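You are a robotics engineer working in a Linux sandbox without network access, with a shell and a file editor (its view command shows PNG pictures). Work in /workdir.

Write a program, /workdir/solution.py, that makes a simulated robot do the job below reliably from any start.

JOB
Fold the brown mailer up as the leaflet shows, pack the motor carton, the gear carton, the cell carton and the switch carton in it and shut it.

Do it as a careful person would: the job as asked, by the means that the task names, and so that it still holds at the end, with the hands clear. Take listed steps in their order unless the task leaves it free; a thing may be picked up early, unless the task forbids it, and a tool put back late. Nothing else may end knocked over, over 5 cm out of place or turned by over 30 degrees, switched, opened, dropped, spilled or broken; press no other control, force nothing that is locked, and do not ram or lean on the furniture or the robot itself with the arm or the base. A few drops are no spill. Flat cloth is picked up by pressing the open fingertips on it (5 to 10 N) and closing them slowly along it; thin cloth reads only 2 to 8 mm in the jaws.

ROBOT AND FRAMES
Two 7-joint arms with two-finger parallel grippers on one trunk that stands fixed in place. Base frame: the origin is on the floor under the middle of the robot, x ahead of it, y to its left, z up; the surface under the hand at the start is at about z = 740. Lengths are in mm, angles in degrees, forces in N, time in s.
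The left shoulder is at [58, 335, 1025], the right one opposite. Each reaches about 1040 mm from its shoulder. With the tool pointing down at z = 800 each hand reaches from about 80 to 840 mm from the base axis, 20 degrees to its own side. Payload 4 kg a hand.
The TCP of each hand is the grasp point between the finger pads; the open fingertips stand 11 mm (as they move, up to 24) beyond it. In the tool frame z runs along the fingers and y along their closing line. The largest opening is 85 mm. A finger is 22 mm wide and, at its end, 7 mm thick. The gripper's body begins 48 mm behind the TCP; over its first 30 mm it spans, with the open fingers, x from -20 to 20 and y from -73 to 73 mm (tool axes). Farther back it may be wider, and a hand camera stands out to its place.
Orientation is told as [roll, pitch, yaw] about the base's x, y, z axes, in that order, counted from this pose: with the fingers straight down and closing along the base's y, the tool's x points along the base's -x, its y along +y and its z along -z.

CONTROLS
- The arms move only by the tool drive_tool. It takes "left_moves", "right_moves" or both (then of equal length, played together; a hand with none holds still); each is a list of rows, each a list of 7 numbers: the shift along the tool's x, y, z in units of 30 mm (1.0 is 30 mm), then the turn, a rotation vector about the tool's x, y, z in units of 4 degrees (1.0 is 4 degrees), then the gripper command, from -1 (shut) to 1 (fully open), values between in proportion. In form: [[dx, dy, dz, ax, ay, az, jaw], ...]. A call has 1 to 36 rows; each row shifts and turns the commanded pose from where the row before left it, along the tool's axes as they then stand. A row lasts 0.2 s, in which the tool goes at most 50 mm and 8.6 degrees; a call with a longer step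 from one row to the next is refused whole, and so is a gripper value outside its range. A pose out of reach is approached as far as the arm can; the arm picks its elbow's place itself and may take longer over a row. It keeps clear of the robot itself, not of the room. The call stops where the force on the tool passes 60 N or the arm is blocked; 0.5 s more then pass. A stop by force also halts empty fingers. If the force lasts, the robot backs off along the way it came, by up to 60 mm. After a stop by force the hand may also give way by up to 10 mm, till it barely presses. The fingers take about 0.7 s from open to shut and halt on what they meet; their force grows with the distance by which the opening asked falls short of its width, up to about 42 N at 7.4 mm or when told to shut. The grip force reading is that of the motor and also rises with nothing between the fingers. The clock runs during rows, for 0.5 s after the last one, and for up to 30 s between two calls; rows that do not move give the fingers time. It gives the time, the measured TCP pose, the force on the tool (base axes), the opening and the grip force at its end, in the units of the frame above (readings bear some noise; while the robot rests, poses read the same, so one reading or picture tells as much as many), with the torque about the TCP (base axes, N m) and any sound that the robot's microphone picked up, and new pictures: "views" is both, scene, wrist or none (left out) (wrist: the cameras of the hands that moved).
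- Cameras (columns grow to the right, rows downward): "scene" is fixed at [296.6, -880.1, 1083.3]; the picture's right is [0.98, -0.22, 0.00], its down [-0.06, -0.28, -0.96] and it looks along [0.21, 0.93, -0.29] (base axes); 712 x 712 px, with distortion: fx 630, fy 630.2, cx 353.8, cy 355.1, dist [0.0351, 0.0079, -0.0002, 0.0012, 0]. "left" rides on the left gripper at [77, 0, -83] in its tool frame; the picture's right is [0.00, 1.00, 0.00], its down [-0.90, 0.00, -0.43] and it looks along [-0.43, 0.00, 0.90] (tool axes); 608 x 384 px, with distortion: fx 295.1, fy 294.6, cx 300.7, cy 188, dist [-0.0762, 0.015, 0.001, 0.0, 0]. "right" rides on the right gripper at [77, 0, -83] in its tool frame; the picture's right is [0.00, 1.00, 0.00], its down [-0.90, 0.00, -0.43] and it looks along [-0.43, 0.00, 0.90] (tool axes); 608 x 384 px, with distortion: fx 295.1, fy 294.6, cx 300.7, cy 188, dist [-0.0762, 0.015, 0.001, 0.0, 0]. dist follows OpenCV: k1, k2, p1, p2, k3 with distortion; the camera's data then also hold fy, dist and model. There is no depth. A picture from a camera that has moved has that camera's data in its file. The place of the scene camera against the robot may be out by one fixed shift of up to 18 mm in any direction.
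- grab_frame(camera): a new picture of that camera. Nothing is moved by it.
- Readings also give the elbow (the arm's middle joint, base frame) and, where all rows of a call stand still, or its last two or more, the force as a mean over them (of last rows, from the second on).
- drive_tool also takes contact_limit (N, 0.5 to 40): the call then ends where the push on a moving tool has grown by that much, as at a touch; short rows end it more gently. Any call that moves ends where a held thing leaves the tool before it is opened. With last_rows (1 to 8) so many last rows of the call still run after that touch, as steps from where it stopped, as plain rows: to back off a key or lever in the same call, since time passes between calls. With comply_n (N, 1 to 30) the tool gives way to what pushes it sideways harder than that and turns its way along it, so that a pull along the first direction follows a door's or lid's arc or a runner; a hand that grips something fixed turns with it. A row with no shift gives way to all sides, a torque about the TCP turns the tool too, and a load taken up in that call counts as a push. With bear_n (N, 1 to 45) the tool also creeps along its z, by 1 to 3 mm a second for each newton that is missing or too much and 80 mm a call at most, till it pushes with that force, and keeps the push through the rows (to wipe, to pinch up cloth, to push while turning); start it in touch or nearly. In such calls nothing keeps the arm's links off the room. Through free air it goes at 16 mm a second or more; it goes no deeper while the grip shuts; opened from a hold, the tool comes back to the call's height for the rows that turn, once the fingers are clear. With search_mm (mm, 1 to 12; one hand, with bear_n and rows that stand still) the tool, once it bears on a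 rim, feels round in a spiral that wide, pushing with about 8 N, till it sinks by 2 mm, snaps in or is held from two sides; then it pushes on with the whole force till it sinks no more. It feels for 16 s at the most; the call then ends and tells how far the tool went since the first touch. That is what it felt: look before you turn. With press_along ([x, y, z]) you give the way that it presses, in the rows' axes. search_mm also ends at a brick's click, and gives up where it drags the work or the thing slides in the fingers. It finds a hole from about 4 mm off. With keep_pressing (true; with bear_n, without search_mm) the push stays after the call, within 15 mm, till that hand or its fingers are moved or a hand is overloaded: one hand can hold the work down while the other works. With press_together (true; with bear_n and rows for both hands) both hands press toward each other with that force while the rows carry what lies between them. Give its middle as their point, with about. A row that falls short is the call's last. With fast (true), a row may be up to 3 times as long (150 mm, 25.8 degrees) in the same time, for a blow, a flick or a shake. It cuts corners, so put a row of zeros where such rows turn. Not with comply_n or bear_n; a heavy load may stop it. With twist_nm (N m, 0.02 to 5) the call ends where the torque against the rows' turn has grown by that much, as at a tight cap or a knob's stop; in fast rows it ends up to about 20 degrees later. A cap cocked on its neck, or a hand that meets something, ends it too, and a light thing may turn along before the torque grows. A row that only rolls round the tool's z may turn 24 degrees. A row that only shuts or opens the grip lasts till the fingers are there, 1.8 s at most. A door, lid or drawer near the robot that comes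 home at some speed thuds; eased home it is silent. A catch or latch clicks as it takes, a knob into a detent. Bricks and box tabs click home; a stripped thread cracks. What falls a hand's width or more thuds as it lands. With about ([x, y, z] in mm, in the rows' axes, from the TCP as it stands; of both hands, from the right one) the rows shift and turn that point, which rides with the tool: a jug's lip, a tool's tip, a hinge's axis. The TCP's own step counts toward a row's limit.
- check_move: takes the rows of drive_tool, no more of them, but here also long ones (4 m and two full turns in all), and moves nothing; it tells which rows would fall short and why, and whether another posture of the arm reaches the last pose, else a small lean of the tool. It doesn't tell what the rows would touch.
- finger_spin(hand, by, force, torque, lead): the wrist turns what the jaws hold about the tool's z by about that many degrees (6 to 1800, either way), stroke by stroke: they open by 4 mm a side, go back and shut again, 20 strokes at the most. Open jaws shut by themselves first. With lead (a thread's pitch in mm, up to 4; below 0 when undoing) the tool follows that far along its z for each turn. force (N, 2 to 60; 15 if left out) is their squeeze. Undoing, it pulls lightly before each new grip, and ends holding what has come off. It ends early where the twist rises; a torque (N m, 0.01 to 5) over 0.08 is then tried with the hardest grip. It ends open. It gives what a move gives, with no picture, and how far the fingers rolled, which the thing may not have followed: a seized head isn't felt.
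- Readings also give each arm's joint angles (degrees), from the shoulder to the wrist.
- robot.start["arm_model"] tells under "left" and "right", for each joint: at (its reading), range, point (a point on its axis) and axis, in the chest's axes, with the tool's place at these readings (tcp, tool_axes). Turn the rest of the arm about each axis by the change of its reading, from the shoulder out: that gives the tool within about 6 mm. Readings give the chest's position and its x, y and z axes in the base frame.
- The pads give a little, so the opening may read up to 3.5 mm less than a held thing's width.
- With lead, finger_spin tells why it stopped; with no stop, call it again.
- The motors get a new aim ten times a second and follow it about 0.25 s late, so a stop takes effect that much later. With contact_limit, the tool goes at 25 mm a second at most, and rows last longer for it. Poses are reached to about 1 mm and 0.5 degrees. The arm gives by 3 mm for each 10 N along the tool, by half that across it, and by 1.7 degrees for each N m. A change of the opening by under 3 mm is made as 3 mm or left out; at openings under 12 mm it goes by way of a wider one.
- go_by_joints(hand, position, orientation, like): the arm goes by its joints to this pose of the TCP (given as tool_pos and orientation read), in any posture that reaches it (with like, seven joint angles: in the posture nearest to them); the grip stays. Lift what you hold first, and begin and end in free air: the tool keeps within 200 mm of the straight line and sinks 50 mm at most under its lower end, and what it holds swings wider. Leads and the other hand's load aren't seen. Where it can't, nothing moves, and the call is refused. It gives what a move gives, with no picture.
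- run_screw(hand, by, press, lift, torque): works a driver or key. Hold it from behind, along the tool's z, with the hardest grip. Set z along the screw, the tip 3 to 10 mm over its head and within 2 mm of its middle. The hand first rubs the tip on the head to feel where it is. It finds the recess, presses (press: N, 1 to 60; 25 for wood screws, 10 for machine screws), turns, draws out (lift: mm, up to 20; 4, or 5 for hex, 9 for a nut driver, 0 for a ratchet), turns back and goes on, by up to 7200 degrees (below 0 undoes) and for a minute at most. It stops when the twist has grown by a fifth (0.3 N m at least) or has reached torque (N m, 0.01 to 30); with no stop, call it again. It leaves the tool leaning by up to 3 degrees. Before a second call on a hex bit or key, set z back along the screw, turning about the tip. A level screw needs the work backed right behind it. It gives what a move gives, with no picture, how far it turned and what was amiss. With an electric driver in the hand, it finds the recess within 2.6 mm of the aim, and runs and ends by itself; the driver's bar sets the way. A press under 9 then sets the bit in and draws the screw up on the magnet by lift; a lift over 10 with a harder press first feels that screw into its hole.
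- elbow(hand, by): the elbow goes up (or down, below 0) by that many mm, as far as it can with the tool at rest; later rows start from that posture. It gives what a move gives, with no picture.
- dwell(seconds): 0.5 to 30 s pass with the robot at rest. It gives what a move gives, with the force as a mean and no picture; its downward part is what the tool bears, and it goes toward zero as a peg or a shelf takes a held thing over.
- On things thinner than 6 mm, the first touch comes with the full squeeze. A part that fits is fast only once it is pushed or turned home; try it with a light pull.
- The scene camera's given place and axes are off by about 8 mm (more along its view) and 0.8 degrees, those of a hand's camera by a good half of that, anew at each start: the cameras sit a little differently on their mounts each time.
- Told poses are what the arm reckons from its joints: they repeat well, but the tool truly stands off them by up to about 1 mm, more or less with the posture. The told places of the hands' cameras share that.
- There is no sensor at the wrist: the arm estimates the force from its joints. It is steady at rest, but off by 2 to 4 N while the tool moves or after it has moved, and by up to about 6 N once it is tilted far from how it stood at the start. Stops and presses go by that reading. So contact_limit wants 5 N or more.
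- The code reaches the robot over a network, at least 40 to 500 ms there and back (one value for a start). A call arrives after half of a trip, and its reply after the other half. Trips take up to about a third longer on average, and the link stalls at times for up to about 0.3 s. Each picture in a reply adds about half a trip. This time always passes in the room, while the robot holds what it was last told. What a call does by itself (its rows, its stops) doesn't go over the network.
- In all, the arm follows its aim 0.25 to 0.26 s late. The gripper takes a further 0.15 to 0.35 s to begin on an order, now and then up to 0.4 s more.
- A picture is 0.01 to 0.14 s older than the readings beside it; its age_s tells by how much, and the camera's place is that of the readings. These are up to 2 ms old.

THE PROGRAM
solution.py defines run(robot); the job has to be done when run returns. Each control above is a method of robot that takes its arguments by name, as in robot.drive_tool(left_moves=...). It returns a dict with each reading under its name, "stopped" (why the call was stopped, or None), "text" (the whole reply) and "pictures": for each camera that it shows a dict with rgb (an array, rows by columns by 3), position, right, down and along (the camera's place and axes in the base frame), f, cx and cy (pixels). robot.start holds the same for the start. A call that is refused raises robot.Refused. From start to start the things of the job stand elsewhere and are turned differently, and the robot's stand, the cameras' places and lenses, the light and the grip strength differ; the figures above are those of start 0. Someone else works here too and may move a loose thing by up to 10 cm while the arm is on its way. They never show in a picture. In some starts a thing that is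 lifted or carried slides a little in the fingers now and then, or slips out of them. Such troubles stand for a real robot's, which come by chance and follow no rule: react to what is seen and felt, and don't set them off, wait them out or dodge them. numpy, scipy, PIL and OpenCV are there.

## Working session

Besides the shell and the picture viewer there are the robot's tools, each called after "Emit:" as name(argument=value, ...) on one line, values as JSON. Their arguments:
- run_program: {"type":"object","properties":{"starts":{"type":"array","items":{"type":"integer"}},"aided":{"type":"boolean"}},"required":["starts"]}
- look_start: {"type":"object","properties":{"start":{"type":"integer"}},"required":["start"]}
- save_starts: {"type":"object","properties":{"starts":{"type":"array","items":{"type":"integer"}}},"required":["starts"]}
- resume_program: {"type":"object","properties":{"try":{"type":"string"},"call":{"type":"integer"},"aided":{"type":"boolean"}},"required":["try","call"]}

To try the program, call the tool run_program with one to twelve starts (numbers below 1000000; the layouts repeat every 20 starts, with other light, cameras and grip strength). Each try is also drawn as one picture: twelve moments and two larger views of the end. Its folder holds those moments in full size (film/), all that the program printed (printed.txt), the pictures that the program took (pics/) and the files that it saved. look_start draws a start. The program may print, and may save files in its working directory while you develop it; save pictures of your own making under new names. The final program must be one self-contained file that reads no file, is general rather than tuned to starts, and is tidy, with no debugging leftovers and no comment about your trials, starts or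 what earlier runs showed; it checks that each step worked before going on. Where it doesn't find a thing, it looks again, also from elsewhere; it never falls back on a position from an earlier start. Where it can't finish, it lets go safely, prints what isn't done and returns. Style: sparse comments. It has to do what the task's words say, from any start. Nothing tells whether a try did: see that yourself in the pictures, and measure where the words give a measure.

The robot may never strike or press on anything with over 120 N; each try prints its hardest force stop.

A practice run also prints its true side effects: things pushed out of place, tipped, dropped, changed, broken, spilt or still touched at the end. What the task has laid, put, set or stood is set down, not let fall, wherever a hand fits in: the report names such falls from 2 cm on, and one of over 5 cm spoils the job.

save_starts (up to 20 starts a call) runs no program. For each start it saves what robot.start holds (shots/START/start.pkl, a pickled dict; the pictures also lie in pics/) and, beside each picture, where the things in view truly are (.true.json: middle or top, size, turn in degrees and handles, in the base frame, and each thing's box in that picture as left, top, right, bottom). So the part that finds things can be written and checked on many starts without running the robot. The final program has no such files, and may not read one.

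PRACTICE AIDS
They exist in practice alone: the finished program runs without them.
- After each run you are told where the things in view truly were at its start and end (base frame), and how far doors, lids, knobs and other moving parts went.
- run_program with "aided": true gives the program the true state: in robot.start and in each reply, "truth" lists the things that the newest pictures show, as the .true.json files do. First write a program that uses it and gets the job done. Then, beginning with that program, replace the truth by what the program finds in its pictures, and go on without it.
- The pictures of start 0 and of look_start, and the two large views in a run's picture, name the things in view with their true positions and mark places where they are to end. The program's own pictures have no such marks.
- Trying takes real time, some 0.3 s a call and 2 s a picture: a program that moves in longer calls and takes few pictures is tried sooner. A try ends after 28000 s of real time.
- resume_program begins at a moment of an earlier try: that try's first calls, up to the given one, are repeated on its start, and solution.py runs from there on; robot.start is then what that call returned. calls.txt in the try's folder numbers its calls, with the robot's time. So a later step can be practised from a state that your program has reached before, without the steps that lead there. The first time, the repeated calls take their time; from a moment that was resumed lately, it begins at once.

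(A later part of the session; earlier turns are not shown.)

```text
truly, at the end (base frame, mm): white kit tray middle [495.0, 297.0, 745.0], turned -27.0 degrees; white kit tray middle [525.0, -432.0, 745.0], turned 117.0 degrees; brown mailer left wall top middle [473.0, 42.0, 800.0], turned to 86.0 degrees (shut 90.0, open 0.0); brown mailer right wall top middle [472.0, -129.0, 800.0], turned to 83.1 degrees (shut 90.0, open 0.0); brown mailer left outer wall middle [473.0, 45.0, 771.0], turned to 89.5 degrees (shut 90.0, open 0.0); brown mailer left lid wing middle [473.0, 34.0, 777.0], turned to 88.9 degrees (shut 90.0, open 0.0); brown mailer right outer wall middle [472.0, -132.0, 771.0], turned to 89.6 degrees (shut 90.0, open 0.0); brown mailer left inner wall middle [473.0, 38.0, 771.0], turned to 93.2 degrees (shut 90.0, open 0.0); brown mailer right lid wing middle [473.0, -121.0, 777.0], turned to 88.9 degrees (shut 90.0, open 0.0); brown mailer right inner wall middle [472.0, -125.0, 772.0], turned to 96.2 degrees (shut 90.0, open 0.0); brown mailer lid middle [473.0, -43.0, 798.0], turned to 90.1 degrees (shut 90.0, open 0.0); brown mailer tuck flap middle [419.0, -43.0, 772.0], turned to 89.5 degrees (shut 90.0, open 0.0); brown mailer front wall middle [416.0, -43.0, 770.0], turned to 89.4 degrees (shut 90.0, open 0.0); brown mailer back wall middle [529.0, -43.0, 771.0], turned to 91.0 degrees (shut 90.0, open 0.0); red lead middle [703.0, 450.0, 743.0]
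truly, parts that move: brown mailer left front ear turns from 90 (shut) to 0 (open) degrees: -0 at the start, -0 to 143.6 on the way, 89.5 at the end; brown mailer left outer wall turns from 90 (shut) to 0 (open) degrees: -0 at the start, -0 to 93.7 on the way, 89.5 at the end; brown mailer left wall top turns from 90 (shut) to 0 (open) degrees: 0 at the start, 0 to 99.3 on the way, 86 at the end; brown mailer left inner wall turns from 90 (shut) to 0 (open) degrees: 0 at the start, 0 to 100.8 on the way, 93.2 at the end; brown mailer front wall turns from 90 (shut) to 0 (open) degrees: 0 at the start, -23.8 to 107.3 on the way, 89.4 at the end; brown mailer left back ear turns from 90 (shut) to 0 (open) degrees: 0 at the start, 0 to 131.6 on the way, 89.5 at the end; brown mailer back wall turns from 90 (shut) to 0 (open) degrees: -0 at the start, -0 to 139.2 on the way, 91 at the end; brown mailer right inner wall turns from 90 (shut) to 0 (open) degrees: 0 at the start, 0 to 100.6 on the way, 96.2 at the end
The mailer is folded, packed and shut.

start 166: the program ran to its end; ended at 926 s after 303 calls; force stops 0; side effects: none; picture: runs/080_start166/film.png
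truly, at the start (base frame, mm): brown mailer middle [524.0, 138.0, 741.0], turned -70.0 degrees; motor carton middle [552.0, 405.0, 755.0], turned -47.0 degrees; brown mailer inside top [528.0, 139.0, 743.0], turned -70.0 degrees; gear carton middle [529.0, -212.0, 754.0], turned -19.0 degrees; cell carton middle [501.0, -295.0, 753.0], turned -23.0 degrees; switch carton middle [612.0, 469.0, 753.0], turned -43.0 degrees; brown mailer right front ear middle [483.0, 6.0, 741.0], turned to -0.0 degrees (shut 90.0, open 0.0); brown mailer right inner wall middle [587.0, -32.0, 741.0], turned to 0.0 degrees (shut 90.0, open 0.0); brown mailer right wall top middle [576.0, -2.0, 741.0], turned to 0.0 degrees (shut 90.0, open 0.0); brown mailer right outer wall middle [565.0, 28.0, 741.0], turned to -0.0 degrees (shut 90.0, open 0.0); white kit tray middle [582.0, 437.0, 745.0], turned -43.0 degrees; brown mailer left inner wall middle [460.0, 308.0, 741.0], turned to 0.0 degrees (shut 90.0, open 0.0); brown mailer front wall middle [444.0, 108.0, 741.0], turned to 0.0 degrees (shut 90.0, open 0.0); white kit tray middle [515.0, -254.0, 745.0], turned -19.0 degrees; brown mailer left wall top middle [471.0, 278.0, 741.0], turned to 0.0 degrees (shut 90.0, open 0.0); brown mailer left back ear middle [564.0, 270.0, 741.0], turned to 0.0 degrees (shut 90.0, open 0.0)
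truly, at the end (base frame, mm): brown mailer middle [475.0, 73.0, 741.0], turned -89.0 degrees; white kit tray middle [515.0, -254.0, 745.0], turned -19.0 degrees; white kit tray middle [582.0, 437.0, 745.0], turned -43.0 degrees; brown mailer right wall top middle [476.0, -13.0, 800.0], turned to 86.9 degrees (shut 90.0, open 0.0); brown mailer left wall top middle [473.0, 158.0, 800.0], turned to 89.9 degrees (shut 90.0, open 0.0); brown mailer right outer wall middle [477.0, -16.0, 771.0], turned to 89.5 degrees (shut 90.0, open 0.0); brown mailer right lid wing middle [476.0, -5.0, 777.0], turned to 88.9 degrees (shut 90.0, open 0.0); brown mailer left outer wall middle [473.0, 161.0, 771.0], turned to 89.5 degrees (shut 90.0, open 0.0); brown mailer right inner wall middle [476.0, -9.0, 771.0], turned to 92.4 degrees (shut 90.0, open 0.0); brown mailer left lid wing middle [473.0, 150.0, 777.0], turned to 88.9 degrees (shut 90.0, open 0.0); brown mailer left inner wall middle [473.0, 154.0, 771.0], turned to 89.4 degrees (shut 90.0, open 0.0); brown mailer lid middle [475.0, 73.0, 798.0], turned to 90.0 degrees (shut 90.0, open 0.0); brown mailer tuck flap middle [421.0, 72.0, 772.0], turned to 89.6 degrees (shut 90.0, open 0.0); brown mailer front wall middle [418.0, 71.0, 770.0], turned to 89.3 degrees (shut 90.0, open 0.0); brown mailer back wall middle [531.0, 74.0, 771.0], turned to 91.0 degrees (shut 90.0, open 0.0)
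truly, parts that move: brown mailer right front ear turns from 90 (shut) to 0 (open) degrees: -0 at the start, -0 to 139.7 on the way, 89.5 at the end; brown mailer right inner wall turns from 90 (shut) to 0 (open) degrees: 0 at the start, 0 to 100.2 on the way, 92.4 at the end; brown mailer right wall top turns from 90 (shut) to 0 (open) degrees: 0 at the start, 0 to 98.9 on the way, 86.9 at the end; brown mailer right outer wall turns from 90 (shut) to 0 (open) degrees: -0 at the start, -2.6 to 93.1 on the way, 89.5 at the end; brown mailer left inner wall turns from 90 (shut) to 0 (open) degrees: 0 at the start, 0 to 100.5 on the way, 89.4 at the end; brown mailer front wall turns from 90 (shut) to 0 (open) degrees: 0 at the start, -22.2 to 107.5 on the way, 89.3 at the end; brown mailer left wall top turns from 90 (shut) to 0 (open) degrees: 0 at the start, 0 to 98.9 on the way, 89.9 at the end; brown mailer left back ear turns from 90 (shut) to 0 (open) degrees: 0 at the start, 0 to 131.8 on the way, 89.5 at the end
The mailer is folded, packed and shut.

start 167: the program ran to its end; ended at 875 s after 303 calls; force stops 0; side effects: none; picture: runs/080_start167/film.png
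truly, at the start (base frame, mm): brown mailer middle [430.0, 14.0, 741.0], turned -162.0 degrees; motor carton middle [403.0, 254.0, 755.0], turned 5.0 degrees; brown mailer inside top [431.0, 10.0, 743.0], turned -162.0 degrees; gear carton middle [391.0, -332.0, 754.0], turned 22.0 degrees; cell carton middle [423.0, -413.0, 753.0], turned 17.0 degrees; switch carton middle [389.0, 341.0, 753.0], turned 9.0 degrees; brown mailer tuck flap middle [509.0, -223.0, 741.0], turned to -0.0 degrees (shut 90.0, open 0.0); white kit tray middle [407.0, -372.0, 745.0], turned 22.0 degrees; brown mailer lid middle [483.0, -147.0, 741.0], turned to -0.0 degrees (shut 90.0, open 0.0); brown mailer left front ear middle [508.0, 128.0, 741.0], turned to -0.0 degrees (shut 90.0, open 0.0); brown mailer right lid wing middle [390.0, -179.0, 741.0], turned to 0.0 degrees (shut 90.0, open 0.0); brown mailer left outer wall middle [542.0, 51.0, 741.0], turned to -0.0 degrees (shut 90.0, open 0.0); brown mailer left wall top middle [572.0, 61.0, 741.0], turned to 0.0 degrees (shut 90.0, open 0.0); brown mailer left inner wall middle [602.0, 71.0, 741.0], turned to 0.0 degrees (shut 90.0, open 0.0); brown mailer left lid wing middle [577.0, -117.0, 741.0], turned to 0.0 degrees (shut 90.0, open 0.0); brown mailer front wall middle [403.0, 95.0, 741.0], turned to 0.0 degrees (shut 90.0, open 0.0)
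truly, at the end (base frame, mm): white kit tray middle [407.0, -372.0, 745.0], turned 22.0 degrees; white kit tray middle [396.0, 297.0, 745.0], turned 9.0 degrees; brown mailer right wall top middle [470.0, -127.0, 800.0], turned to 88.0 degrees (shut 90.0, open 0.0); brown mailer left wall top middle [473.0, 43.0, 800.0], turned to 87.9 degrees (shut 90.0, open 0.0); brown mailer right outer wall middle [470.0, -131.0, 771.0], turned to 89.5 degrees (shut 90.0, open 0.0); brown mailer right lid wing middle [470.0, -119.0, 776.0], turned to 88.9 degrees (shut 90.0, open 0.0); brown mailer left outer wall middle [473.0, 46.0, 771.0], turned to 89.5 degrees (shut 90.0, open 0.0); brown mailer right inner wall middle [470.0, -123.0, 771.0], turned to 91.3 degrees (shut 90.0, open 0.0); brown mailer left lid wing middle [473.0, 35.0, 776.0], turned to 88.9 degrees (shut 90.0, open 0.0); brown mailer left inner wall middle [473.0, 39.0, 771.0], turned to 91.4 degrees (shut 90.0, open 0.0); red lead middle [604.0, 450.0, 743.0]; brown mailer lid middle [472.0, -42.0, 798.0], turned to 90.8 degrees (shut 90.0, open 0.0); teal club t-shirt middle [669.0, -581.0, 772.0], its own corners (two of the hem, then the upper outer ends) [[665.0, -502.0, 741.0], [673.0, -574.0, 741.0], [571.0, -630.0, 741.0], [746.0, -526.0, 741.0]], the middle of its top edge [647.0, -665.0, 745.0], 20% lying open; brown mailer tuck flap middle [418.0, -41.0, 770.0], turned to 88.8 degrees (shut 90.0, open 0.0); brown mailer front wall middle [415.0, -41.0, 770.0], turned to 89.4 degrees (shut 90.0, open 0.0); brown mailer back wall middle [527.0, -43.0, 771.0], turned to 91.0 degrees (shut 90.0, open 0.0)
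truly, parts that move: brown mailer tuck flap turns from 90 (shut) to 0 (open) degrees: -0 at the start, -0.6 to 108.8 on the way, 88.8 at the end; brown mailer lid turns from 90 (shut) to 0 (open) degrees: -0 at the start, -9.2 to 90.8 on the way, 90.8 at the end; brown mailer left front ear turns from 90 (shut) to 0 (open) degrees: -0 at the start, -0 to 140.8 on the way, 89.5 at the end; brown mailer right lid wing turns from 90 (shut) to 0 (open) degrees: 0 at the start, -1.9 to 119.2 on the way, 88.9 at the end; brown mailer left outer wall turns from 90 (shut) to 0 (open) degrees: -0 at the start, -2.6 to 92.7 on the way, 89.5 at the end; brown mailer left wall top turns from 90 (shut) to 0 (open) degrees: 0 at the start, 0 to 98.8 on the way, 87.9 at the end; brown mailer left inner wall turns from 90 (shut) to 0 (open) degrees: 0 at the start, 0 to 100.6 on the way, 91.4 at the end; brown mailer left lid wing turns from 90 (shut) to 0 (open) degrees: 0 at the start, 0 to 120.1 on the way, 88.9 at the end
The mailer is folded, packed and shut.

start 168: the program ran to its end; ended at 978 s after 315 calls; force stops 0; side effects: none; picture: runs/080_start168/film.png
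truly, at the start (base frame, mm): brown mailer middle [525.0, -144.0, 741.0], turned 19.0 degrees; motor carton middle [409.0, 338.0, 755.0], turned -159.0 degrees; brown mailer inside top [523.0, -141.0, 743.0], turned 19.0 degrees; gear carton middle [416.0, -402.0, 754.0], turned -15.0 degrees; cell carton middle [394.0, -487.0, 753.0], turned -19.0 degrees; switch carton middle [447.0, 259.0, 753.0], turned -154.0 degrees; brown mailer left front ear middle [447.0, -259.0, 741.0], turned to -0.0 degrees (shut 90.0, open 0.0); brown mailer front wall middle [552.0, -225.0, 741.0], turned to 0.0 degrees (shut 90.0, open 0.0); white kit tray middle [405.0, -445.0, 745.0], turned -15.0 degrees; brown mailer left outer wall middle [413.0, -182.0, 741.0], turned to -0.0 degrees (shut 90.0, open 0.0); brown mailer left wall top middle [383.0, -192.0, 741.0], turned to 0.0 degrees (shut 90.0, open 0.0); brown mailer left inner wall middle [352.0, -202.0, 741.0], turned to 0.0 degrees (shut 90.0, open 0.0); brown mailer tuck flap middle [445.0, 92.0, 741.0], turned to -0.0 degrees (shut 90.0, open 0.0); brown mailer right front ear middle [656.0, -189.0, 741.0], turned to -0.0 degrees (shut 90.0, open 0.0); brown mailer lid middle [471.0, 16.0, 741.0], turned to -0.0 degrees (shut 90.0, open 0.0); brown mailer right lid wing middle [564.0, 48.0, 741.0], turned to 0.0 degrees (shut 90.0, open 0.0)
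truly, at the end (base frame, mm): brown mailer middle [471.0, -46.0, 741.0], turned -89.0 degrees; white kit tray middle [428.0, 298.0, 745.0], turned -155.0 degrees; white kit tray middle [405.0, -445.0, 745.0], turned -15.0 degrees; brown mailer right wall top middle [472.0, -131.0, 800.0], turned to 86.9 degrees (shut 90.0, open 0.0); brown mailer left wall top middle [469.0, 39.0, 800.0], turned to 88.8 degrees (shut 90.0, open 0.0); brown mailer right outer wall middle [472.0, -135.0, 771.0], turned to 89.5 degrees (shut 90.0, open 0.0); brown mailer left outer wall middle [469.0, 42.0, 771.0], turned to 89.5 degrees (shut 90.0, open 0.0); brown mailer right lid wing middle [472.0, -124.0, 777.0], turned to 88.9 degrees (shut 90.0, open 0.0); brown mailer left lid wing middle [469.0, 31.0, 777.0], turned to 88.9 degrees (shut 90.0, open 0.0); brown mailer right inner wall middle [472.0, -128.0, 771.0], turned to 92.4 degrees (shut 90.0, open 0.0); brown mailer left inner wall middle [469.0, 35.0, 771.0], turned to 90.5 degrees (shut 90.0, open 0.0); red lead middle [653.0, 400.0, 743.0]; brown mailer lid middle [471.0, -46.0, 798.0], turned to 90.3 degrees (shut 90.0, open 0.0); brown mailer tuck flap middle [417.0, -47.0, 772.0], turned to 89.3 degrees (shut 90.0, open 0.0); brown mailer front wall middle [414.0, -47.0, 770.0], turned to 89.4 degrees (shut 90.0, open 0.0); brown mailer back wall middle [527.0, -45.0, 771.0], turned to 91.0 degrees (shut 90.0, open 0.0)
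truly, parts that move: brown mailer left front ear turns from 90 (shut) to 0 (open) degrees: -0 at the start, -0 to 144.1 on the way, 89.5 at the end; brown mailer front wall turns from 90 (shut) to 0 (open) degrees: 0 at the start, -21.8 to 107 on the way, 89.4 at the end; brown mailer left outer wall turns from 90 (shut) to 0 (open) degrees: -0 at the start, -0 to 93.4 on the way, 89.5 at the end; brown mailer left wall top turns from 90 (shut) to 0 (open) degrees: 0 at the start, 0 to 99.1 on the way, 88.8 at the end; brown mailer left inner wall turns from 90 (shut) to 0 (open) degrees: 0 at the start, 0 to 100.9 on the way, 90.5 at the end; brown mailer tuck flap turns from 90 (shut) to 0 (open) degrees: -0 at the start, -0.6 to 108.8 on the way, 89.3 at the end; brown mailer right front ear turns from 90 (shut) to 0 (open) degrees: -0 at the start, -0 to 142.7 on the way, 89.5 at the end; brown mailer lid turns from 90 (shut) to 0 (open) degrees: -0 at the start, -9.1 to 90.3 on the way, 90.3 at the end
The mailer is folded, packed and shut.

start 169: the program ran to its end; ended at 866 s after 304 calls; force stops 0; side effects: none; picture: runs/080_start169/film.png
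truly, at the start (base frame, mm): brown mailer middle [423.0, 130.0, 741.0], turned -59.0 degrees; motor carton middle [327.0, 412.0, 755.0], turned 23.0 degrees; brown mailer inside top [427.0, 132.0, 743.0], turned -59.0 degrees; gear carton middle [441.0, -254.0, 754.0], turned -15.0 degrees; cell carton middle [418.0, -339.0, 753.0], turned -20.0 degrees; switch carton middle [287.0, 490.0, 753.0], turned 27.0 degrees; brown mailer right front ear middle [408.0, -7.0, 741.0], turned to -0.0 degrees (shut 90.0, open 0.0); brown mailer front wall middle [351.0, 86.0, 741.0], turned to 0.0 degrees (shut 90.0, open 0.0); brown mailer right outer wall middle [484.0, 30.0, 741.0], turned to -0.0 degrees (shut 90.0, open 0.0); brown mailer left back ear middle [438.0, 268.0, 741.0], turned to 0.0 degrees (shut 90.0, open 0.0); brown mailer right wall top middle [501.0, 2.0, 741.0], turned to 0.0 degrees (shut 90.0, open 0.0); brown mailer right inner wall middle [518.0, -25.0, 741.0], turned to 0.0 degrees (shut 90.0, open 0.0); brown mailer left lid wing middle [518.0, 303.0, 741.0], turned to 0.0 degrees (shut 90.0, open 0.0); brown mailer left inner wall middle [329.0, 286.0, 741.0], turned to 0.0 degrees (shut 90.0, open 0.0); brown mailer left wall top middle [346.0, 259.0, 741.0], turned to 0.0 degrees (shut 90.0, open 0.0); brown mailer left outer wall middle [363.0, 231.0, 741.0], turned to -0.0 degrees (shut 90.0, open 0.0)
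truly, at the end (base frame, mm): white kit tray middle [430.0, -297.0, 745.0], turned -16.0 degrees; brown mailer right wall top middle [474.0, -11.0, 800.0], turned to 89.3 degrees (shut 90.0, open 0.0); brown mailer left wall top middle [470.0, 159.0, 800.0], turned to 87.7 degrees (shut 90.0, open 0.0); white kit tray middle [307.0, 451.0, 745.0], turned 27.0 degrees; brown mailer right outer wall middle [474.0, -15.0, 771.0], turned to 89.5 degrees (shut 90.0, open 0.0); brown mailer left outer wall middle [470.0, 162.0, 771.0], turned to 89.5 degrees (shut 90.0, open 0.0); brown mailer left lid wing middle [470.0, 151.0, 777.0], turned to 88.9 degrees (shut 90.0, open 0.0); brown mailer right inner wall middle [474.0, -8.0, 771.0], turned to 90.0 degrees (shut 90.0, open 0.0); teal club t-shirt middle [620.0, -431.0, 772.0], its own corners (two of the hem, then the upper outer ends) [[615.0, -352.0, 741.0], [623.0, -424.0, 741.0], [521.0, -480.0, 741.0], [696.0, -376.0, 741.0]], the middle of its top edge [597.0, -515.0, 745.0], 20% lying open; red lead middle [553.0, 600.0, 743.0]; brown mailer lid middle [472.0, 74.0, 798.0], turned to 90.2 degrees (shut 90.0, open 0.0); red plug middle [662.0, 574.0, 746.0], turned -90.0 degrees; brown mailer tuck flap middle [418.0, 72.0, 772.0], turned to 89.4 degrees (shut 90.0, open 0.0); brown mailer front wall middle [415.0, 72.0, 770.0], turned to 89.4 degrees (shut 90.0, open 0.0); brown mailer back wall middle [528.0, 75.0, 771.0], turned to 91.0 degrees (shut 90.0, open 0.0); red plug middle [662.0, 626.0, 746.0], turned -90.0 degrees
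truly, parts that move: brown mailer right front ear turns from 90 (shut) to 0 (open) degrees: -0 at the start, -0 to 140.3 on the way, 89.5 at the end; brown mailer front wall turns from 90 (shut) to 0 (open) degrees: 0 at the start, -21.3 to 107.8 on the way, 89.4 at the end; brown mailer right outer wall turns from 90 (shut) to 0 (open) degrees: -0 at the start, -2.9 to 93.2 on the way, 89.5 at the end; brown mailer left back ear turns from 90 (shut) to 0 (open) degrees: 0 at the start, 0 to 129.9 on the way, 89.5 at the end; brown mailer right wall top turns from 90 (shut) to 0 (open) degrees: 0 at the start, 0 to 99.2 on the way, 89.3 at the end; brown mailer right inner wall turns from 90 (shut) to 0 (open) degrees: 0 at the start, 0 to 100.9 on the way, 90 at the end; brown mailer left lid wing turns from 90 (shut) to 0 (open) degrees: 0 at the start, -0.4 to 119 on the way, 88.9 at the end; brown mailer left inner wall turns from 90 (shut) to 0 (open) degrees: 0 at the start, 0 to 99.2 on the way, 91.6 at the end
The mailer is folded, packed and shut.
```

```bash
cd /workdir && cmp solution.py old/solution_080.py && python3 ends.py 080 && ls -la w/m.png && cat ends.py
```

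```text
-rw-r--r-- 1 agent agent 856643 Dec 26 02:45 w/m.png
import cv2,numpy as np,glob,sys
# ends.py RUN : per start the look into the packed box and the last low look -> w/m.png
tiles=[]
for d in sorted(glob.glob('runs/%s_start*'%sys.argv[1])):
    P=sorted(glob.glob(d+'/pics/*_left.png')+glob.glob(d+'/pics/*_right.png'))
    t=np.hstack([cv2.resize(cv2.imread(P[k])[:300,100:500],None,fx=.5,fy=.5,interpolation=cv2.INTER_AREA) for k in (-10,-1)])
    cv2.putText(t,d.split('start')[1],(3,14),0,.5,(0,255,255)); tiles.append(t)
while len(tiles)%3: tiles.append(tiles[0]*0)
cv2.imwrite('w/m.png',np.vstack([np.hstack(tiles[k:k+3]) for k in range(0,len(tiles),3)]))
```

View /workdir/w/m.png

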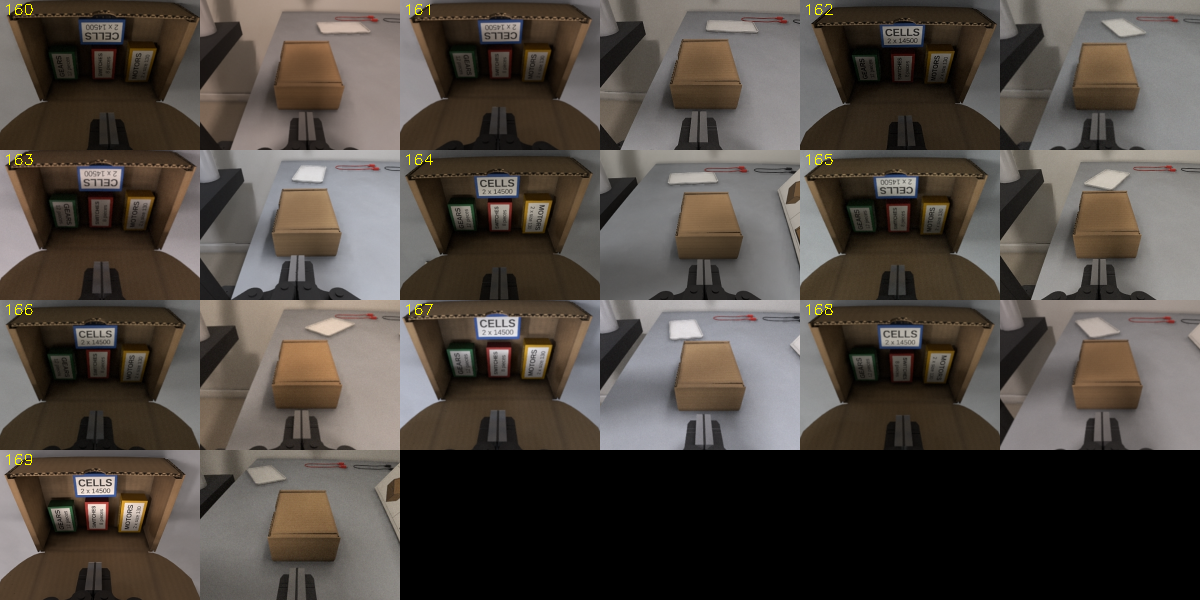

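```bash
cd /workdir && ls runs | grep '^080' && for d in runs/080_start*; do echo "== $d"; cat $d/printed.txt | tail -8; done; ls runs/080_start160 runs/080_start160/film
```

```text
080_start160
080_start161
080_start162
080_start163
080_start164
080_start165
080_start166
080_start167
080_start168
080_start169
== runs/080_start160
packing the switch carton: it is no longer under the hand
The mailer is folded, packed and shut.
== runs/080_start161
The mailer is folded, packed and shut.
== runs/080_start162
The mailer is folded, packed and shut.
== runs/080_start163
The mailer is folded, packed and shut.
== runs/080_start164
The mailer is folded, packed and shut.
== runs/080_start165
The mailer is folded, packed and shut.
== runs/080_start166
The mailer is folded, packed and shut.
== runs/080_start167
The mailer is folded, packed and shut.
== runs/080_start168
The mailer is folded, packed and shut.
== runs/080_start169
The mailer is folded, packed and shut.
runs/080_start160:
calls.txt
film
film.png
pics
printed.txt
solution.py

runs/080_start160/film:
00_0s.png
01_30s.png
02_69s.png
03_99s.png
04_151s.png
05_191s.png
06_280s.png
07_350s.png
08_506s.png
09_625s.png
10_824s.png
11_886s.png
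```

Emit:
run_program(starts=[170,171,172,173,174,175,176,177,178,179])

```text
start 170: the program ran to its end; ended at 820 s after 303 calls; force stops 0; side effects: none; picture: runs/081_start170/film.png
truly, at the start (base frame, mm): brown mailer middle [491.0, -98.0, 741.0], turned -72.0 degrees; motor carton middle [666.0, 206.0, 755.0], turned 0.0 degrees; brown mailer inside top [495.0, -96.0, 743.0], turned -72.0 degrees; gear carton middle [480.0, -385.0, 754.0], turned 12.0 degrees; cell carton middle [499.0, -471.0, 753.0], turned 8.0 degrees; switch carton middle [659.0, 294.0, 753.0], turned 5.0 degrees; brown mailer right inner wall middle [549.0, -270.0, 741.0], turned to 0.0 degrees (shut 90.0, open 0.0); brown mailer left inner wall middle [434.0, 75.0, 741.0], turned to 0.0 degrees (shut 90.0, open 0.0); brown mailer left back ear middle [537.0, 33.0, 741.0], turned to 0.0 degrees (shut 90.0, open 0.0); white kit tray middle [489.0, -428.0, 745.0], turned 12.0 degrees; brown mailer left wall top middle [444.0, 45.0, 741.0], turned to 0.0 degrees (shut 90.0, open 0.0); brown mailer right wall top middle [539.0, -240.0, 741.0], turned to 0.0 degrees (shut 90.0, open 0.0); brown mailer left lid wing middle [622.0, 50.0, 741.0], turned to 0.0 degrees (shut 90.0, open 0.0); brown mailer left outer wall middle [454.0, 14.0, 741.0], turned to -0.0 degrees (shut 90.0, open 0.0); brown mailer right outer wall middle [529.0, -209.0, 741.0], turned to -0.0 degrees (shut 90.0, open 0.0); brown mailer right front ear middle [446.0, -228.0, 741.0], turned to -0.0 degrees (shut 90.0, open 0.0)
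truly, at the end (base frame, mm): white kit tray middle [489.0, -428.0, 745.0], turned 12.0 degrees; brown mailer right wall top middle [474.0, -134.0, 800.0], turned to 82.6 degrees (shut 90.0, open 0.0); brown mailer left wall top middle [465.0, 36.0, 800.0], turned to 83.4 degrees (shut 90.0, open 0.0); brown mailer right outer wall middle [475.0, -138.0, 771.0], turned to 89.6 degrees (shut 90.0, open 0.0); brown mailer right lid wing middle [474.0, -126.0, 777.0], turned to 88.9 degrees (shut 90.0, open 0.0); brown mailer right inner wall middle [474.0, -130.0, 772.0], turned to 96.6 degrees (shut 90.0, open 0.0); brown mailer left outer wall middle [465.0, 39.0, 771.0], turned to 89.6 degrees (shut 90.0, open 0.0); brown mailer left lid wing middle [466.0, 28.0, 777.0], turned to 88.9 degrees (shut 90.0, open 0.0); brown mailer left inner wall middle [466.0, 32.0, 772.0], turned to 95.9 degrees (shut 90.0, open 0.0); white kit tray middle [662.0, 250.0, 745.0], turned 5.0 degrees; brown mailer lid middle [470.0, -49.0, 798.0], turned to 90.3 degrees (shut 90.0, open 0.0); brown mailer tuck flap middle [416.0, -52.0, 771.0], turned to 89.3 degrees (shut 90.0, open 0.0); brown mailer front wall middle [413.0, -52.0, 770.0], turned to 89.4 degrees (shut 90.0, open 0.0); brown mailer back wall middle [526.0, -46.0, 771.0], turned to 91.0 degrees (shut 90.0, open 0.0); red lead middle [703.0, 450.0, 743.0]
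truly, parts that move: brown mailer right inner wall turns from 90 (shut) to 0 (open) degrees: 0 at the start, 0 to 100.7 on the way, 96.6 at the end; brown mailer left inner wall turns from 90 (shut) to 0 (open) degrees: 0 at the start, 0 to 100.6 on the way, 95.9 at the end; brown mailer left back ear turns from 90 (shut) to 0 (open) degrees: 0 at the start, 0 to 133.4 on the way, 89.5 at the end; brown mailer left wall top turns from 90 (shut) to 0 (open) degrees: 0 at the start, 0 to 99.3 on the way, 83.4 at the end; brown mailer right wall top turns from 90 (shut) to 0 (open) degrees: 0 at the start, 0 to 98.9 on the way, 82.6 at the end; brown mailer left lid wing turns from 90 (shut) to 0 (open) degrees: 0 at the start, -1.2 to 117.9 on the way, 88.9 at the end; brown mailer left outer wall turns from 90 (shut) to 0 (open) degrees: -0 at the start, -2.4 to 93.8 on the way, 89.6 at the end; brown mailer right outer wall turns from 90 (shut) to 0 (open) degrees: -0 at the start, -2.8 to 92.8 on the way, 89.6 at the end
The mailer is folded, packed and shut.

start 171: the program ran to its end; ended at 826 s after 310 calls; force stops 0; side effects: none; picture: runs/081_start171/film.png
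truly, at the start (base frame, mm): brown mailer middle [434.0, 18.0, 741.0], turned -114.0 degrees; motor carton middle [468.0, 342.0, 755.0], turned 104.0 degrees; brown mailer inside top [438.0, 16.0, 743.0], turned -114.0 degrees; gear carton middle [514.0, -375.0, 754.0], turned -84.0 degrees; cell carton middle [427.0, -384.0, 753.0], turned -89.0 degrees; switch carton middle [385.0, 315.0, 753.0], turned 108.0 degrees; brown mailer left inner wall middle [508.0, 184.0, 741.0], turned to 0.0 degrees (shut 90.0, open 0.0); brown mailer left wall top middle [495.0, 155.0, 741.0], turned to 0.0 degrees (shut 90.0, open 0.0); white kit tray middle [427.0, 329.0, 745.0], turned 108.0 degrees; brown mailer left outer wall middle [482.0, 125.0, 741.0], turned to -0.0 degrees (shut 90.0, open 0.0); red lead middle [603.0, 450.0, 743.0]; brown mailer left back ear middle [556.0, 84.0, 741.0], turned to 0.0 degrees (shut 90.0, open 0.0); brown mailer left front ear middle [402.0, 152.0, 741.0], turned to -0.0 degrees (shut 90.0, open 0.0); red plug middle [713.0, 424.0, 746.0], turned -90.0 degrees; brown mailer left lid wing middle [630.0, 39.0, 741.0], turned to 0.0 degrees (shut 90.0, open 0.0); red plug middle [713.0, 476.0, 746.0], turned -90.0 degrees
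truly, at the end (base frame, mm): white kit tray middle [471.0, -379.0, 745.0], turned -84.0 degrees; white kit tray middle [427.0, 329.0, 745.0], turned 108.0 degrees; brown mailer left wall top middle [471.0, 55.0, 800.0], turned to 85.3 degrees (shut 90.0, open 0.0); brown mailer right wall top middle [477.0, -115.0, 800.0], turned to 84.6 degrees (shut 90.0, open 0.0); brown mailer left outer wall middle [471.0, 59.0, 771.0], turned to 89.5 degrees (shut 90.0, open 0.0); brown mailer right outer wall middle [477.0, -118.0, 771.0], turned to 89.5 degrees (shut 90.0, open 0.0); brown mailer left lid wing middle [471.0, 48.0, 777.0], turned to 88.9 degrees (shut 90.0, open 0.0); brown mailer right lid wing middle [476.0, -107.0, 777.0], turned to 88.9 degrees (shut 90.0, open 0.0); brown mailer left inner wall middle [471.0, 52.0, 772.0], turned to 94.0 degrees (shut 90.0, open 0.0); brown mailer right inner wall middle [477.0, -111.0, 772.0], turned to 94.6 degrees (shut 90.0, open 0.0); red lead middle [603.0, 450.0, 743.0]; brown mailer lid middle [474.0, -30.0, 799.0], turned to 90.0 degrees (shut 90.0, open 0.0); brown mailer tuck flap middle [420.0, -32.0, 772.0], turned to 89.6 degrees (shut 90.0, open 0.0); brown mailer front wall middle [417.0, -32.0, 770.0], turned to 89.4 degrees (shut 90.0, open 0.0); red plug middle [713.0, 424.0, 746.0], turned -90.0 degrees; teal club t-shirt middle [670.0, -581.0, 772.0], its own corners (two of the hem, then the upper outer ends) [[665.0, -502.0, 741.0], [673.0, -574.0, 741.0], [571.0, -630.0, 741.0], [746.0, -526.0, 741.0]], the middle of its top edge [647.0, -665.0, 745.0], 20% lying open
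truly, parts that move: brown mailer left inner wall turns from 90 (shut) to 0 (open) degrees: 0 at the start, 0 to 100.8 on the way, 94 at the end; brown mailer left wall top turns from 90 (shut) to 0 (open) degrees: 0 at the start, 0 to 98.1 on the way, 85.3 at the end; brown mailer left outer wall turns from 90 (shut) to 0 (open) degrees: -0 at the start, -0 to 93.2 on the way, 89.5 at the end; brown mailer left back ear turns from 90 (shut) to 0 (open) degrees: 0 at the start, 0 to 131.5 on the way, 89.5 at the end; brown mailer left front ear turns from 90 (shut) to 0 (open) degrees: -0 at the start, -0 to 146 on the way, 89.5 at the end; brown mailer left lid wing turns from 90 (shut) to 0 (open) degrees: 0 at the start, -0.4 to 119 on the way, 88.9 at the end; brown mailer right lid wing turns from 90 (shut) to 0 (open) degrees: 0 at the start, -4.5 to 120 on the way, 88.9 at the end; brown mailer right inner wall turns from 90 (shut) to 0 (open) degrees: 0 at the start, 0 to 112.6 on the way, 94.6 at the end
The mailer is folded, packed and shut.

start 172: the program ran to its end; ended at 895 s after 303 calls; force stops 0; side effects: none; picture: runs/081_start172/film.png
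truly, at the start (base frame, mm): brown mailer middle [503.0, 5.0, 741.0], turned -49.0 degrees; motor carton middle [468.0, 359.0, 755.0], turned -36.0 degrees; brown mailer inside top [506.0, 8.0, 743.0], turned -49.0 degrees; gear carton middle [547.0, -259.0, 754.0], turned -55.0 degrees; cell carton middle [474.0, -309.0, 753.0], turned -60.0 degrees; switch carton middle [514.0, 433.0, 753.0], turned -32.0 degrees; brown mailer right front ear middle [512.0, -133.0, 741.0], turned to -0.0 degrees (shut 90.0, open 0.0); brown mailer right outer wall middle [581.0, -83.0, 741.0], turned to -0.0 degrees (shut 90.0, open 0.0); brown mailer right wall top middle [602.0, -107.0, 741.0], turned to 0.0 degrees (shut 90.0, open 0.0); brown mailer left lid wing middle [566.0, 191.0, 741.0], turned to 0.0 degrees (shut 90.0, open 0.0); brown mailer left back ear middle [493.0, 143.0, 741.0], turned to 0.0 degrees (shut 90.0, open 0.0); brown mailer right inner wall middle [623.0, -131.0, 741.0], turned to 0.0 degrees (shut 90.0, open 0.0); brown mailer front wall middle [439.0, -51.0, 741.0], turned to 0.0 degrees (shut 90.0, open 0.0); white kit tray middle [511.0, -284.0, 745.0], turned -56.0 degrees; brown mailer left wall top middle [404.0, 117.0, 741.0], turned to 0.0 degrees (shut 90.0, open 0.0); brown mailer left inner wall middle [383.0, 141.0, 741.0], turned to 0.0 degrees (shut 90.0, open 0.0)
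truly, at the end (base frame, mm): brown mailer middle [474.0, 52.0, 741.0], turned -89.0 degrees; white kit tray middle [491.0, 396.0, 745.0], turned -32.0 degrees; white kit tray middle [511.0, -284.0, 745.0], turned -56.0 degrees; brown mailer right wall top middle [475.0, -33.0, 800.0], turned to 87.6 degrees (shut 90.0, open 0.0); brown mailer left wall top middle [472.0, 138.0, 800.0], turned to 89.2 degrees (shut 90.0, open 0.0); brown mailer right outer wall middle [475.0, -36.0, 771.0], turned to 89.5 degrees (shut 90.0, open 0.0); brown mailer left outer wall middle [472.0, 141.0, 771.0], turned to 89.5 degrees (shut 90.0, open 0.0); brown mailer right lid wing middle [475.0, -25.0, 777.0], turned to 88.9 degrees (shut 90.0, open 0.0); brown mailer left lid wing middle [473.0, 130.0, 777.0], turned to 88.9 degrees (shut 90.0, open 0.0); brown mailer right inner wall middle [475.0, -29.0, 771.0], turned to 91.7 degrees (shut 90.0, open 0.0); brown mailer left inner wall middle [472.0, 134.0, 771.0], turned to 90.1 degrees (shut 90.0, open 0.0); brown mailer lid middle [474.0, 52.0, 798.0], turned to 90.1 degrees (shut 90.0, open 0.0); teal club t-shirt middle [720.0, -431.0, 772.0], its own corners (two of the hem, then the upper outer ends) [[715.0, -352.0, 741.0], [723.0, -424.0, 741.0], [621.0, -480.0, 741.0], [796.0, -376.0, 741.0]], the middle of its top edge [697.0, -514.0, 745.0], 20% lying open; brown mailer tuck flap middle [420.0, 52.0, 772.0], turned to 89.5 degrees (shut 90.0, open 0.0); brown mailer front wall middle [417.0, 52.0, 770.0], turned to 89.4 degrees (shut 90.0, open 0.0); brown mailer back wall middle [530.0, 53.0, 771.0], turned to 91.0 degrees (shut 90.0, open 0.0)
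truly, parts that move: brown mailer right front ear turns from 90 (shut) to 0 (open) degrees: -0 at the start, -0 to 144.3 on the way, 89.5 at the end; brown mailer right outer wall turns from 90 (shut) to 0 (open) degrees: -0 at the start, -2.8 to 93 on the way, 89.5 at the end; brown mailer right wall top turns from 90 (shut) to 0 (open) degrees: 0 at the start, 0 to 98.9 on the way, 87.6 at the end; brown mailer left lid wing turns from 90 (shut) to 0 (open) degrees: 0 at the start, -0.4 to 118.9 on the way, 88.9 at the end; brown mailer left back ear turns from 90 (shut) to 0 (open) degrees: 0 at the start, 0 to 129.9 on the way, 89.5 at the end; brown mailer right inner wall turns from 90 (shut) to 0 (open) degrees: 0 at the start, 0 to 100.8 on the way, 91.7 at the end; brown mailer front wall turns from 90 (shut) to 0 (open) degrees: 0 at the start, -21.7 to 107.2 on the way, 89.4 at the end; brown mailer left wall top turns from 90 (shut) to 0 (open) degrees: 0 at the start, -0.1 to 98.8 on the way, 89.2 at the end
The mailer is folded, packed and shut.

start 173: the program ran to its end; ended at 922 s after 304 calls; force stops 0; side effects: none; picture: runs/081_start173/film.png
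truly, at the start (base frame, mm): brown mailer middle [342.0, 44.0, 741.0], turned -61.0 degrees; motor carton middle [379.0, 433.0, 755.0], turned 178.0 degrees; brown mailer inside top [346.0, 46.0, 743.0], turned -61.0 degrees; gear carton middle [406.0, -422.0, 754.0], turned -162.0 degrees; cell carton middle [379.0, -338.0, 753.0], turned -166.0 degrees; switch carton middle [382.0, 345.0, 753.0], turned -178.0 degrees; brown mailer left lid wing middle [443.0, 213.0, 741.0], turned to 0.0 degrees (shut 90.0, open 0.0); brown mailer tuck flap middle [560.0, 166.0, 741.0], turned to -0.0 degrees (shut 90.0, open 0.0); white kit tray middle [381.0, 389.0, 745.0], turned -178.0 degrees; brown mailer right inner wall middle [431.0, -115.0, 741.0], turned to 0.0 degrees (shut 90.0, open 0.0); brown mailer lid middle [490.0, 126.0, 741.0], turned to -0.0 degrees (shut 90.0, open 0.0); brown mailer right wall top middle [416.0, -87.0, 741.0], turned to 0.0 degrees (shut 90.0, open 0.0); brown mailer left back ear middle [362.0, 180.0, 741.0], turned to 0.0 degrees (shut 90.0, open 0.0); red lead middle [553.0, 500.0, 743.0]; brown mailer right outer wall middle [400.0, -59.0, 741.0], turned to -0.0 degrees (shut 90.0, open 0.0); brown mailer right back ear middle [470.0, -11.0, 741.0], turned to 0.0 degrees (shut 90.0, open 0.0)
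truly, at the end (base frame, mm): white kit tray middle [392.0, -380.0, 745.0], turned -162.0 degrees; white kit tray middle [381.0, 389.0, 745.0], turned -178.0 degrees; brown mailer left wall top middle [471.0, 90.0, 799.0], turned to 90.5 degrees (shut 90.0, open 0.0); brown mailer right wall top middle [469.0, -81.0, 800.0], turned to 87.3 degrees (shut 90.0, open 0.0); brown mailer left outer wall middle [471.0, 93.0, 771.0], turned to 89.5 degrees (shut 90.0, open 0.0); brown mailer left lid wing middle [471.0, 82.0, 777.0], turned to 88.9 degrees (shut 90.0, open 0.0); brown mailer right outer wall middle [469.0, -84.0, 771.0], turned to 89.5 degrees (shut 90.0, open 0.0); brown mailer right lid wing middle [469.0, -73.0, 777.0], turned to 88.9 degrees (shut 90.0, open 0.0); brown mailer right inner wall middle [469.0, -77.0, 771.0], turned to 92.0 degrees (shut 90.0, open 0.0); red lead middle [553.0, 500.0, 743.0]; teal club t-shirt middle [620.0, -531.0, 772.0], its own corners (two of the hem, then the upper outer ends) [[615.0, -452.0, 741.0], [623.0, -524.0, 741.0], [521.0, -580.0, 741.0], [696.0, -476.0, 741.0]], the middle of its top edge [597.0, -615.0, 745.0], 20% lying open; brown mailer lid middle [470.0, 5.0, 798.0], turned to 90.4 degrees (shut 90.0, open 0.0); red plug middle [663.0, 474.0, 746.0], turned -90.0 degrees; brown mailer tuck flap middle [416.0, 5.0, 771.0], turned to 89.2 degrees (shut 90.0, open 0.0); brown mailer front wall middle [413.0, 5.0, 770.0], turned to 89.3 degrees (shut 90.0, open 0.0); brown mailer back wall middle [526.0, 4.0, 771.0], turned to 91.1 degrees (shut 90.0, open 0.0)
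truly, parts that move: brown mailer left lid wing turns from 90 (shut) to 0 (open) degrees: 0 at the start, -0.5 to 120 on the way, 88.9 at the end; brown mailer tuck flap turns from 90 (shut) to 0 (open) degrees: -0 at the start, -0 to 115.8 on the way, 89.2 at the end; brown mailer right inner wall turns from 90 (shut) to 0 (open) degrees: 0 at the start, 0 to 100.4 on the way, 92 at the end; brown mailer lid turns from 90 (shut) to 0 (open) degrees: -0 at the start, -9.9 to 90.4 on the way, 90.4 at the end; brown mailer right wall top turns from 90 (shut) to 0 (open) degrees: 0 at the start, 0 to 98.8 on the way, 87.3 at the end; brown mailer left back ear turns from 90 (shut) to 0 (open) degrees: 0 at the start, 0 to 130.6 on the way, 89.5 at the end; brown mailer right outer wall turns from 90 (shut) to 0 (open) degrees: -0 at the start, -2.8 to 93.6 on the way, 89.5 at the end; brown mailer right back ear turns from 90 (shut) to 0 (open) degrees: 0 at the start, -1.4 to 134.9 on the way, 89.5 at the end
The mailer is folded, packed and shut.

start 174: the program ran to its end; ended at 878 s after 303 calls; force stops 0; side effects: none; picture: runs/081_start174/film.png
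truly, at the start (base frame, mm): brown mailer middle [558.0, -33.0, 741.0], turned -95.0 degrees; motor carton middle [634.0, 253.0, 755.0], turned -105.0 degrees; brown mailer inside top [562.0, -33.0, 743.0], turned -95.0 degrees; gear carton middle [632.0, -413.0, 754.0], turned -84.0 degrees; cell carton middle [544.0, -423.0, 753.0], turned -88.0 degrees; switch carton middle [720.0, 237.0, 753.0], turned -101.0 degrees; brown mailer left inner wall middle [573.0, 148.0, 741.0], turned to 0.0 degrees (shut 90.0, open 0.0); brown mailer left wall top middle [571.0, 116.0, 741.0], turned to 0.0 degrees (shut 90.0, open 0.0); brown mailer left front ear middle [483.0, 84.0, 741.0], turned to -0.0 degrees (shut 90.0, open 0.0); brown mailer left outer wall middle [568.0, 84.0, 741.0], turned to -0.0 degrees (shut 90.0, open 0.0); white kit tray middle [677.0, 245.0, 745.0], turned -101.0 degrees; brown mailer left back ear middle [651.0, 70.0, 741.0], turned to 0.0 degrees (shut 90.0, open 0.0); brown mailer right inner wall middle [543.0, -214.0, 741.0], turned to 0.0 degrees (shut 90.0, open 0.0); brown mailer right wall top middle [545.0, -182.0, 741.0], turned to 0.0 degrees (shut 90.0, open 0.0); brown mailer front wall middle [473.0, -26.0, 741.0], turned to 0.0 degrees (shut 90.0, open 0.0); brown mailer right front ear middle [465.0, -135.0, 741.0], turned to -0.0 degrees (shut 90.0, open 0.0)
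truly, at the end (base frame, mm): brown mailer left wall top middle [468.0, 41.0, 800.0], turned to 89.6 degrees (shut 90.0, open 0.0); brown mailer right wall top middle [472.0, -130.0, 800.0], turned to 89.4 degrees (shut 90.0, open 0.0); white kit tray middle [588.0, -418.0, 745.0], turned -84.0 degrees; brown mailer left outer wall middle [468.0, 44.0, 771.0], turned to 89.5 degrees (shut 90.0, open 0.0); brown mailer right outer wall middle [472.0, -133.0, 771.0], turned to 89.5 degrees (shut 90.0, open 0.0); brown mailer left lid wing middle [469.0, 33.0, 777.0], turned to 88.9 degrees (shut 90.0, open 0.0); brown mailer right lid wing middle [472.0, -122.0, 777.0], turned to 88.9 degrees (shut 90.0, open 0.0); brown mailer left inner wall middle [468.0, 37.0, 771.0], turned to 89.7 degrees (shut 90.0, open 0.0); brown mailer right inner wall middle [472.0, -126.0, 771.0], turned to 89.8 degrees (shut 90.0, open 0.0); white kit tray middle [677.0, 245.0, 745.0], turned -101.0 degrees; brown mailer lid middle [471.0, -45.0, 798.0], turned to 90.4 degrees (shut 90.0, open 0.0); brown mailer tuck flap middle [416.0, -46.0, 771.0], turned to 89.1 degrees (shut 90.0, open 0.0); brown mailer front wall middle [413.0, -46.0, 770.0], turned to 89.4 degrees (shut 90.0, open 0.0); brown mailer back wall middle [526.0, -44.0, 771.0], turned to 91.0 degrees (shut 90.0, open 0.0)
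truly, parts that move: brown mailer left inner wall turns from 90 (shut) to 0 (open) degrees: 0 at the start, 0 to 100.6 on the way, 89.7 at the end; brown mailer left wall top turns from 90 (shut) to 0 (open) degrees: 0 at the start, 0 to 99 on the way, 89.6 at the end; brown mailer left front ear turns from 90 (shut) to 0 (open) degrees: -0 at the start, -0 to 142.6 on the way, 89.5 at the end; brown mailer left outer wall turns from 90 (shut) to 0 (open) degrees: -0 at the start, -0 to 93.3 on the way, 89.5 at the end; brown mailer left back ear turns from 90 (shut) to 0 (open) degrees: 0 at the start, 0 to 132.6 on the way, 89.5 at the end; brown mailer right inner wall turns from 90 (shut) to 0 (open) degrees: 0 at the start, 0 to 100.7 on the way, 89.8 at the end; brown mailer right wall top turns from 90 (shut) to 0 (open) degrees: 0 at the start, 0 to 99 on the way, 89.4 at the end; brown mailer front wall turns from 90 (shut) to 0 (open) degrees: 0 at the start, -23.1 to 107.5 on the way, 89.4 at the end
The mailer is folded, packed and shut.

start 175: the program ran to its end; ended at 828 s after 307 calls; force stops 0; side effects: none; picture: runs/081_start175/film.png
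truly, at the start (base frame, mm): brown mailer middle [491.0, 114.0, 741.0], turned -72.0 degrees; motor carton middle [561.0, 456.0, 755.0], turned 82.0 degrees; brown mailer inside top [494.0, 116.0, 743.0], turned -72.0 degrees; gear carton middle [514.0, -218.0, 754.0], turned 32.0 degrees; cell carton middle [561.0, -292.0, 753.0], turned 28.0 degrees; switch carton middle [473.0, 462.0, 753.0], turned 86.0 degrees; brown mailer right front ear middle [446.0, -16.0, 741.0], turned to -0.0 degrees (shut 90.0, open 0.0); brown mailer right wall top middle [538.0, -28.0, 741.0], turned to 0.0 degrees (shut 90.0, open 0.0); brown mailer left inner wall middle [433.0, 287.0, 741.0], turned to 0.0 degrees (shut 90.0, open 0.0); brown mailer left wall top middle [443.0, 256.0, 741.0], turned to 0.0 degrees (shut 90.0, open 0.0); brown mailer right inner wall middle [548.0, -58.0, 741.0], turned to 0.0 degrees (shut 90.0, open 0.0); brown mailer right outer wall middle [528.0, 3.0, 741.0], turned to -0.0 degrees (shut 90.0, open 0.0); brown mailer left outer wall middle [453.0, 226.0, 741.0], turned to -0.0 degrees (shut 90.0, open 0.0); brown mailer left back ear middle [536.0, 245.0, 741.0], turned to 0.0 degrees (shut 90.0, open 0.0); brown mailer left front ear middle [376.0, 192.0, 741.0], turned to -0.0 degrees (shut 90.0, open 0.0); brown mailer front wall middle [410.0, 87.0, 741.0], turned to 0.0 degrees (shut 90.0, open 0.0)
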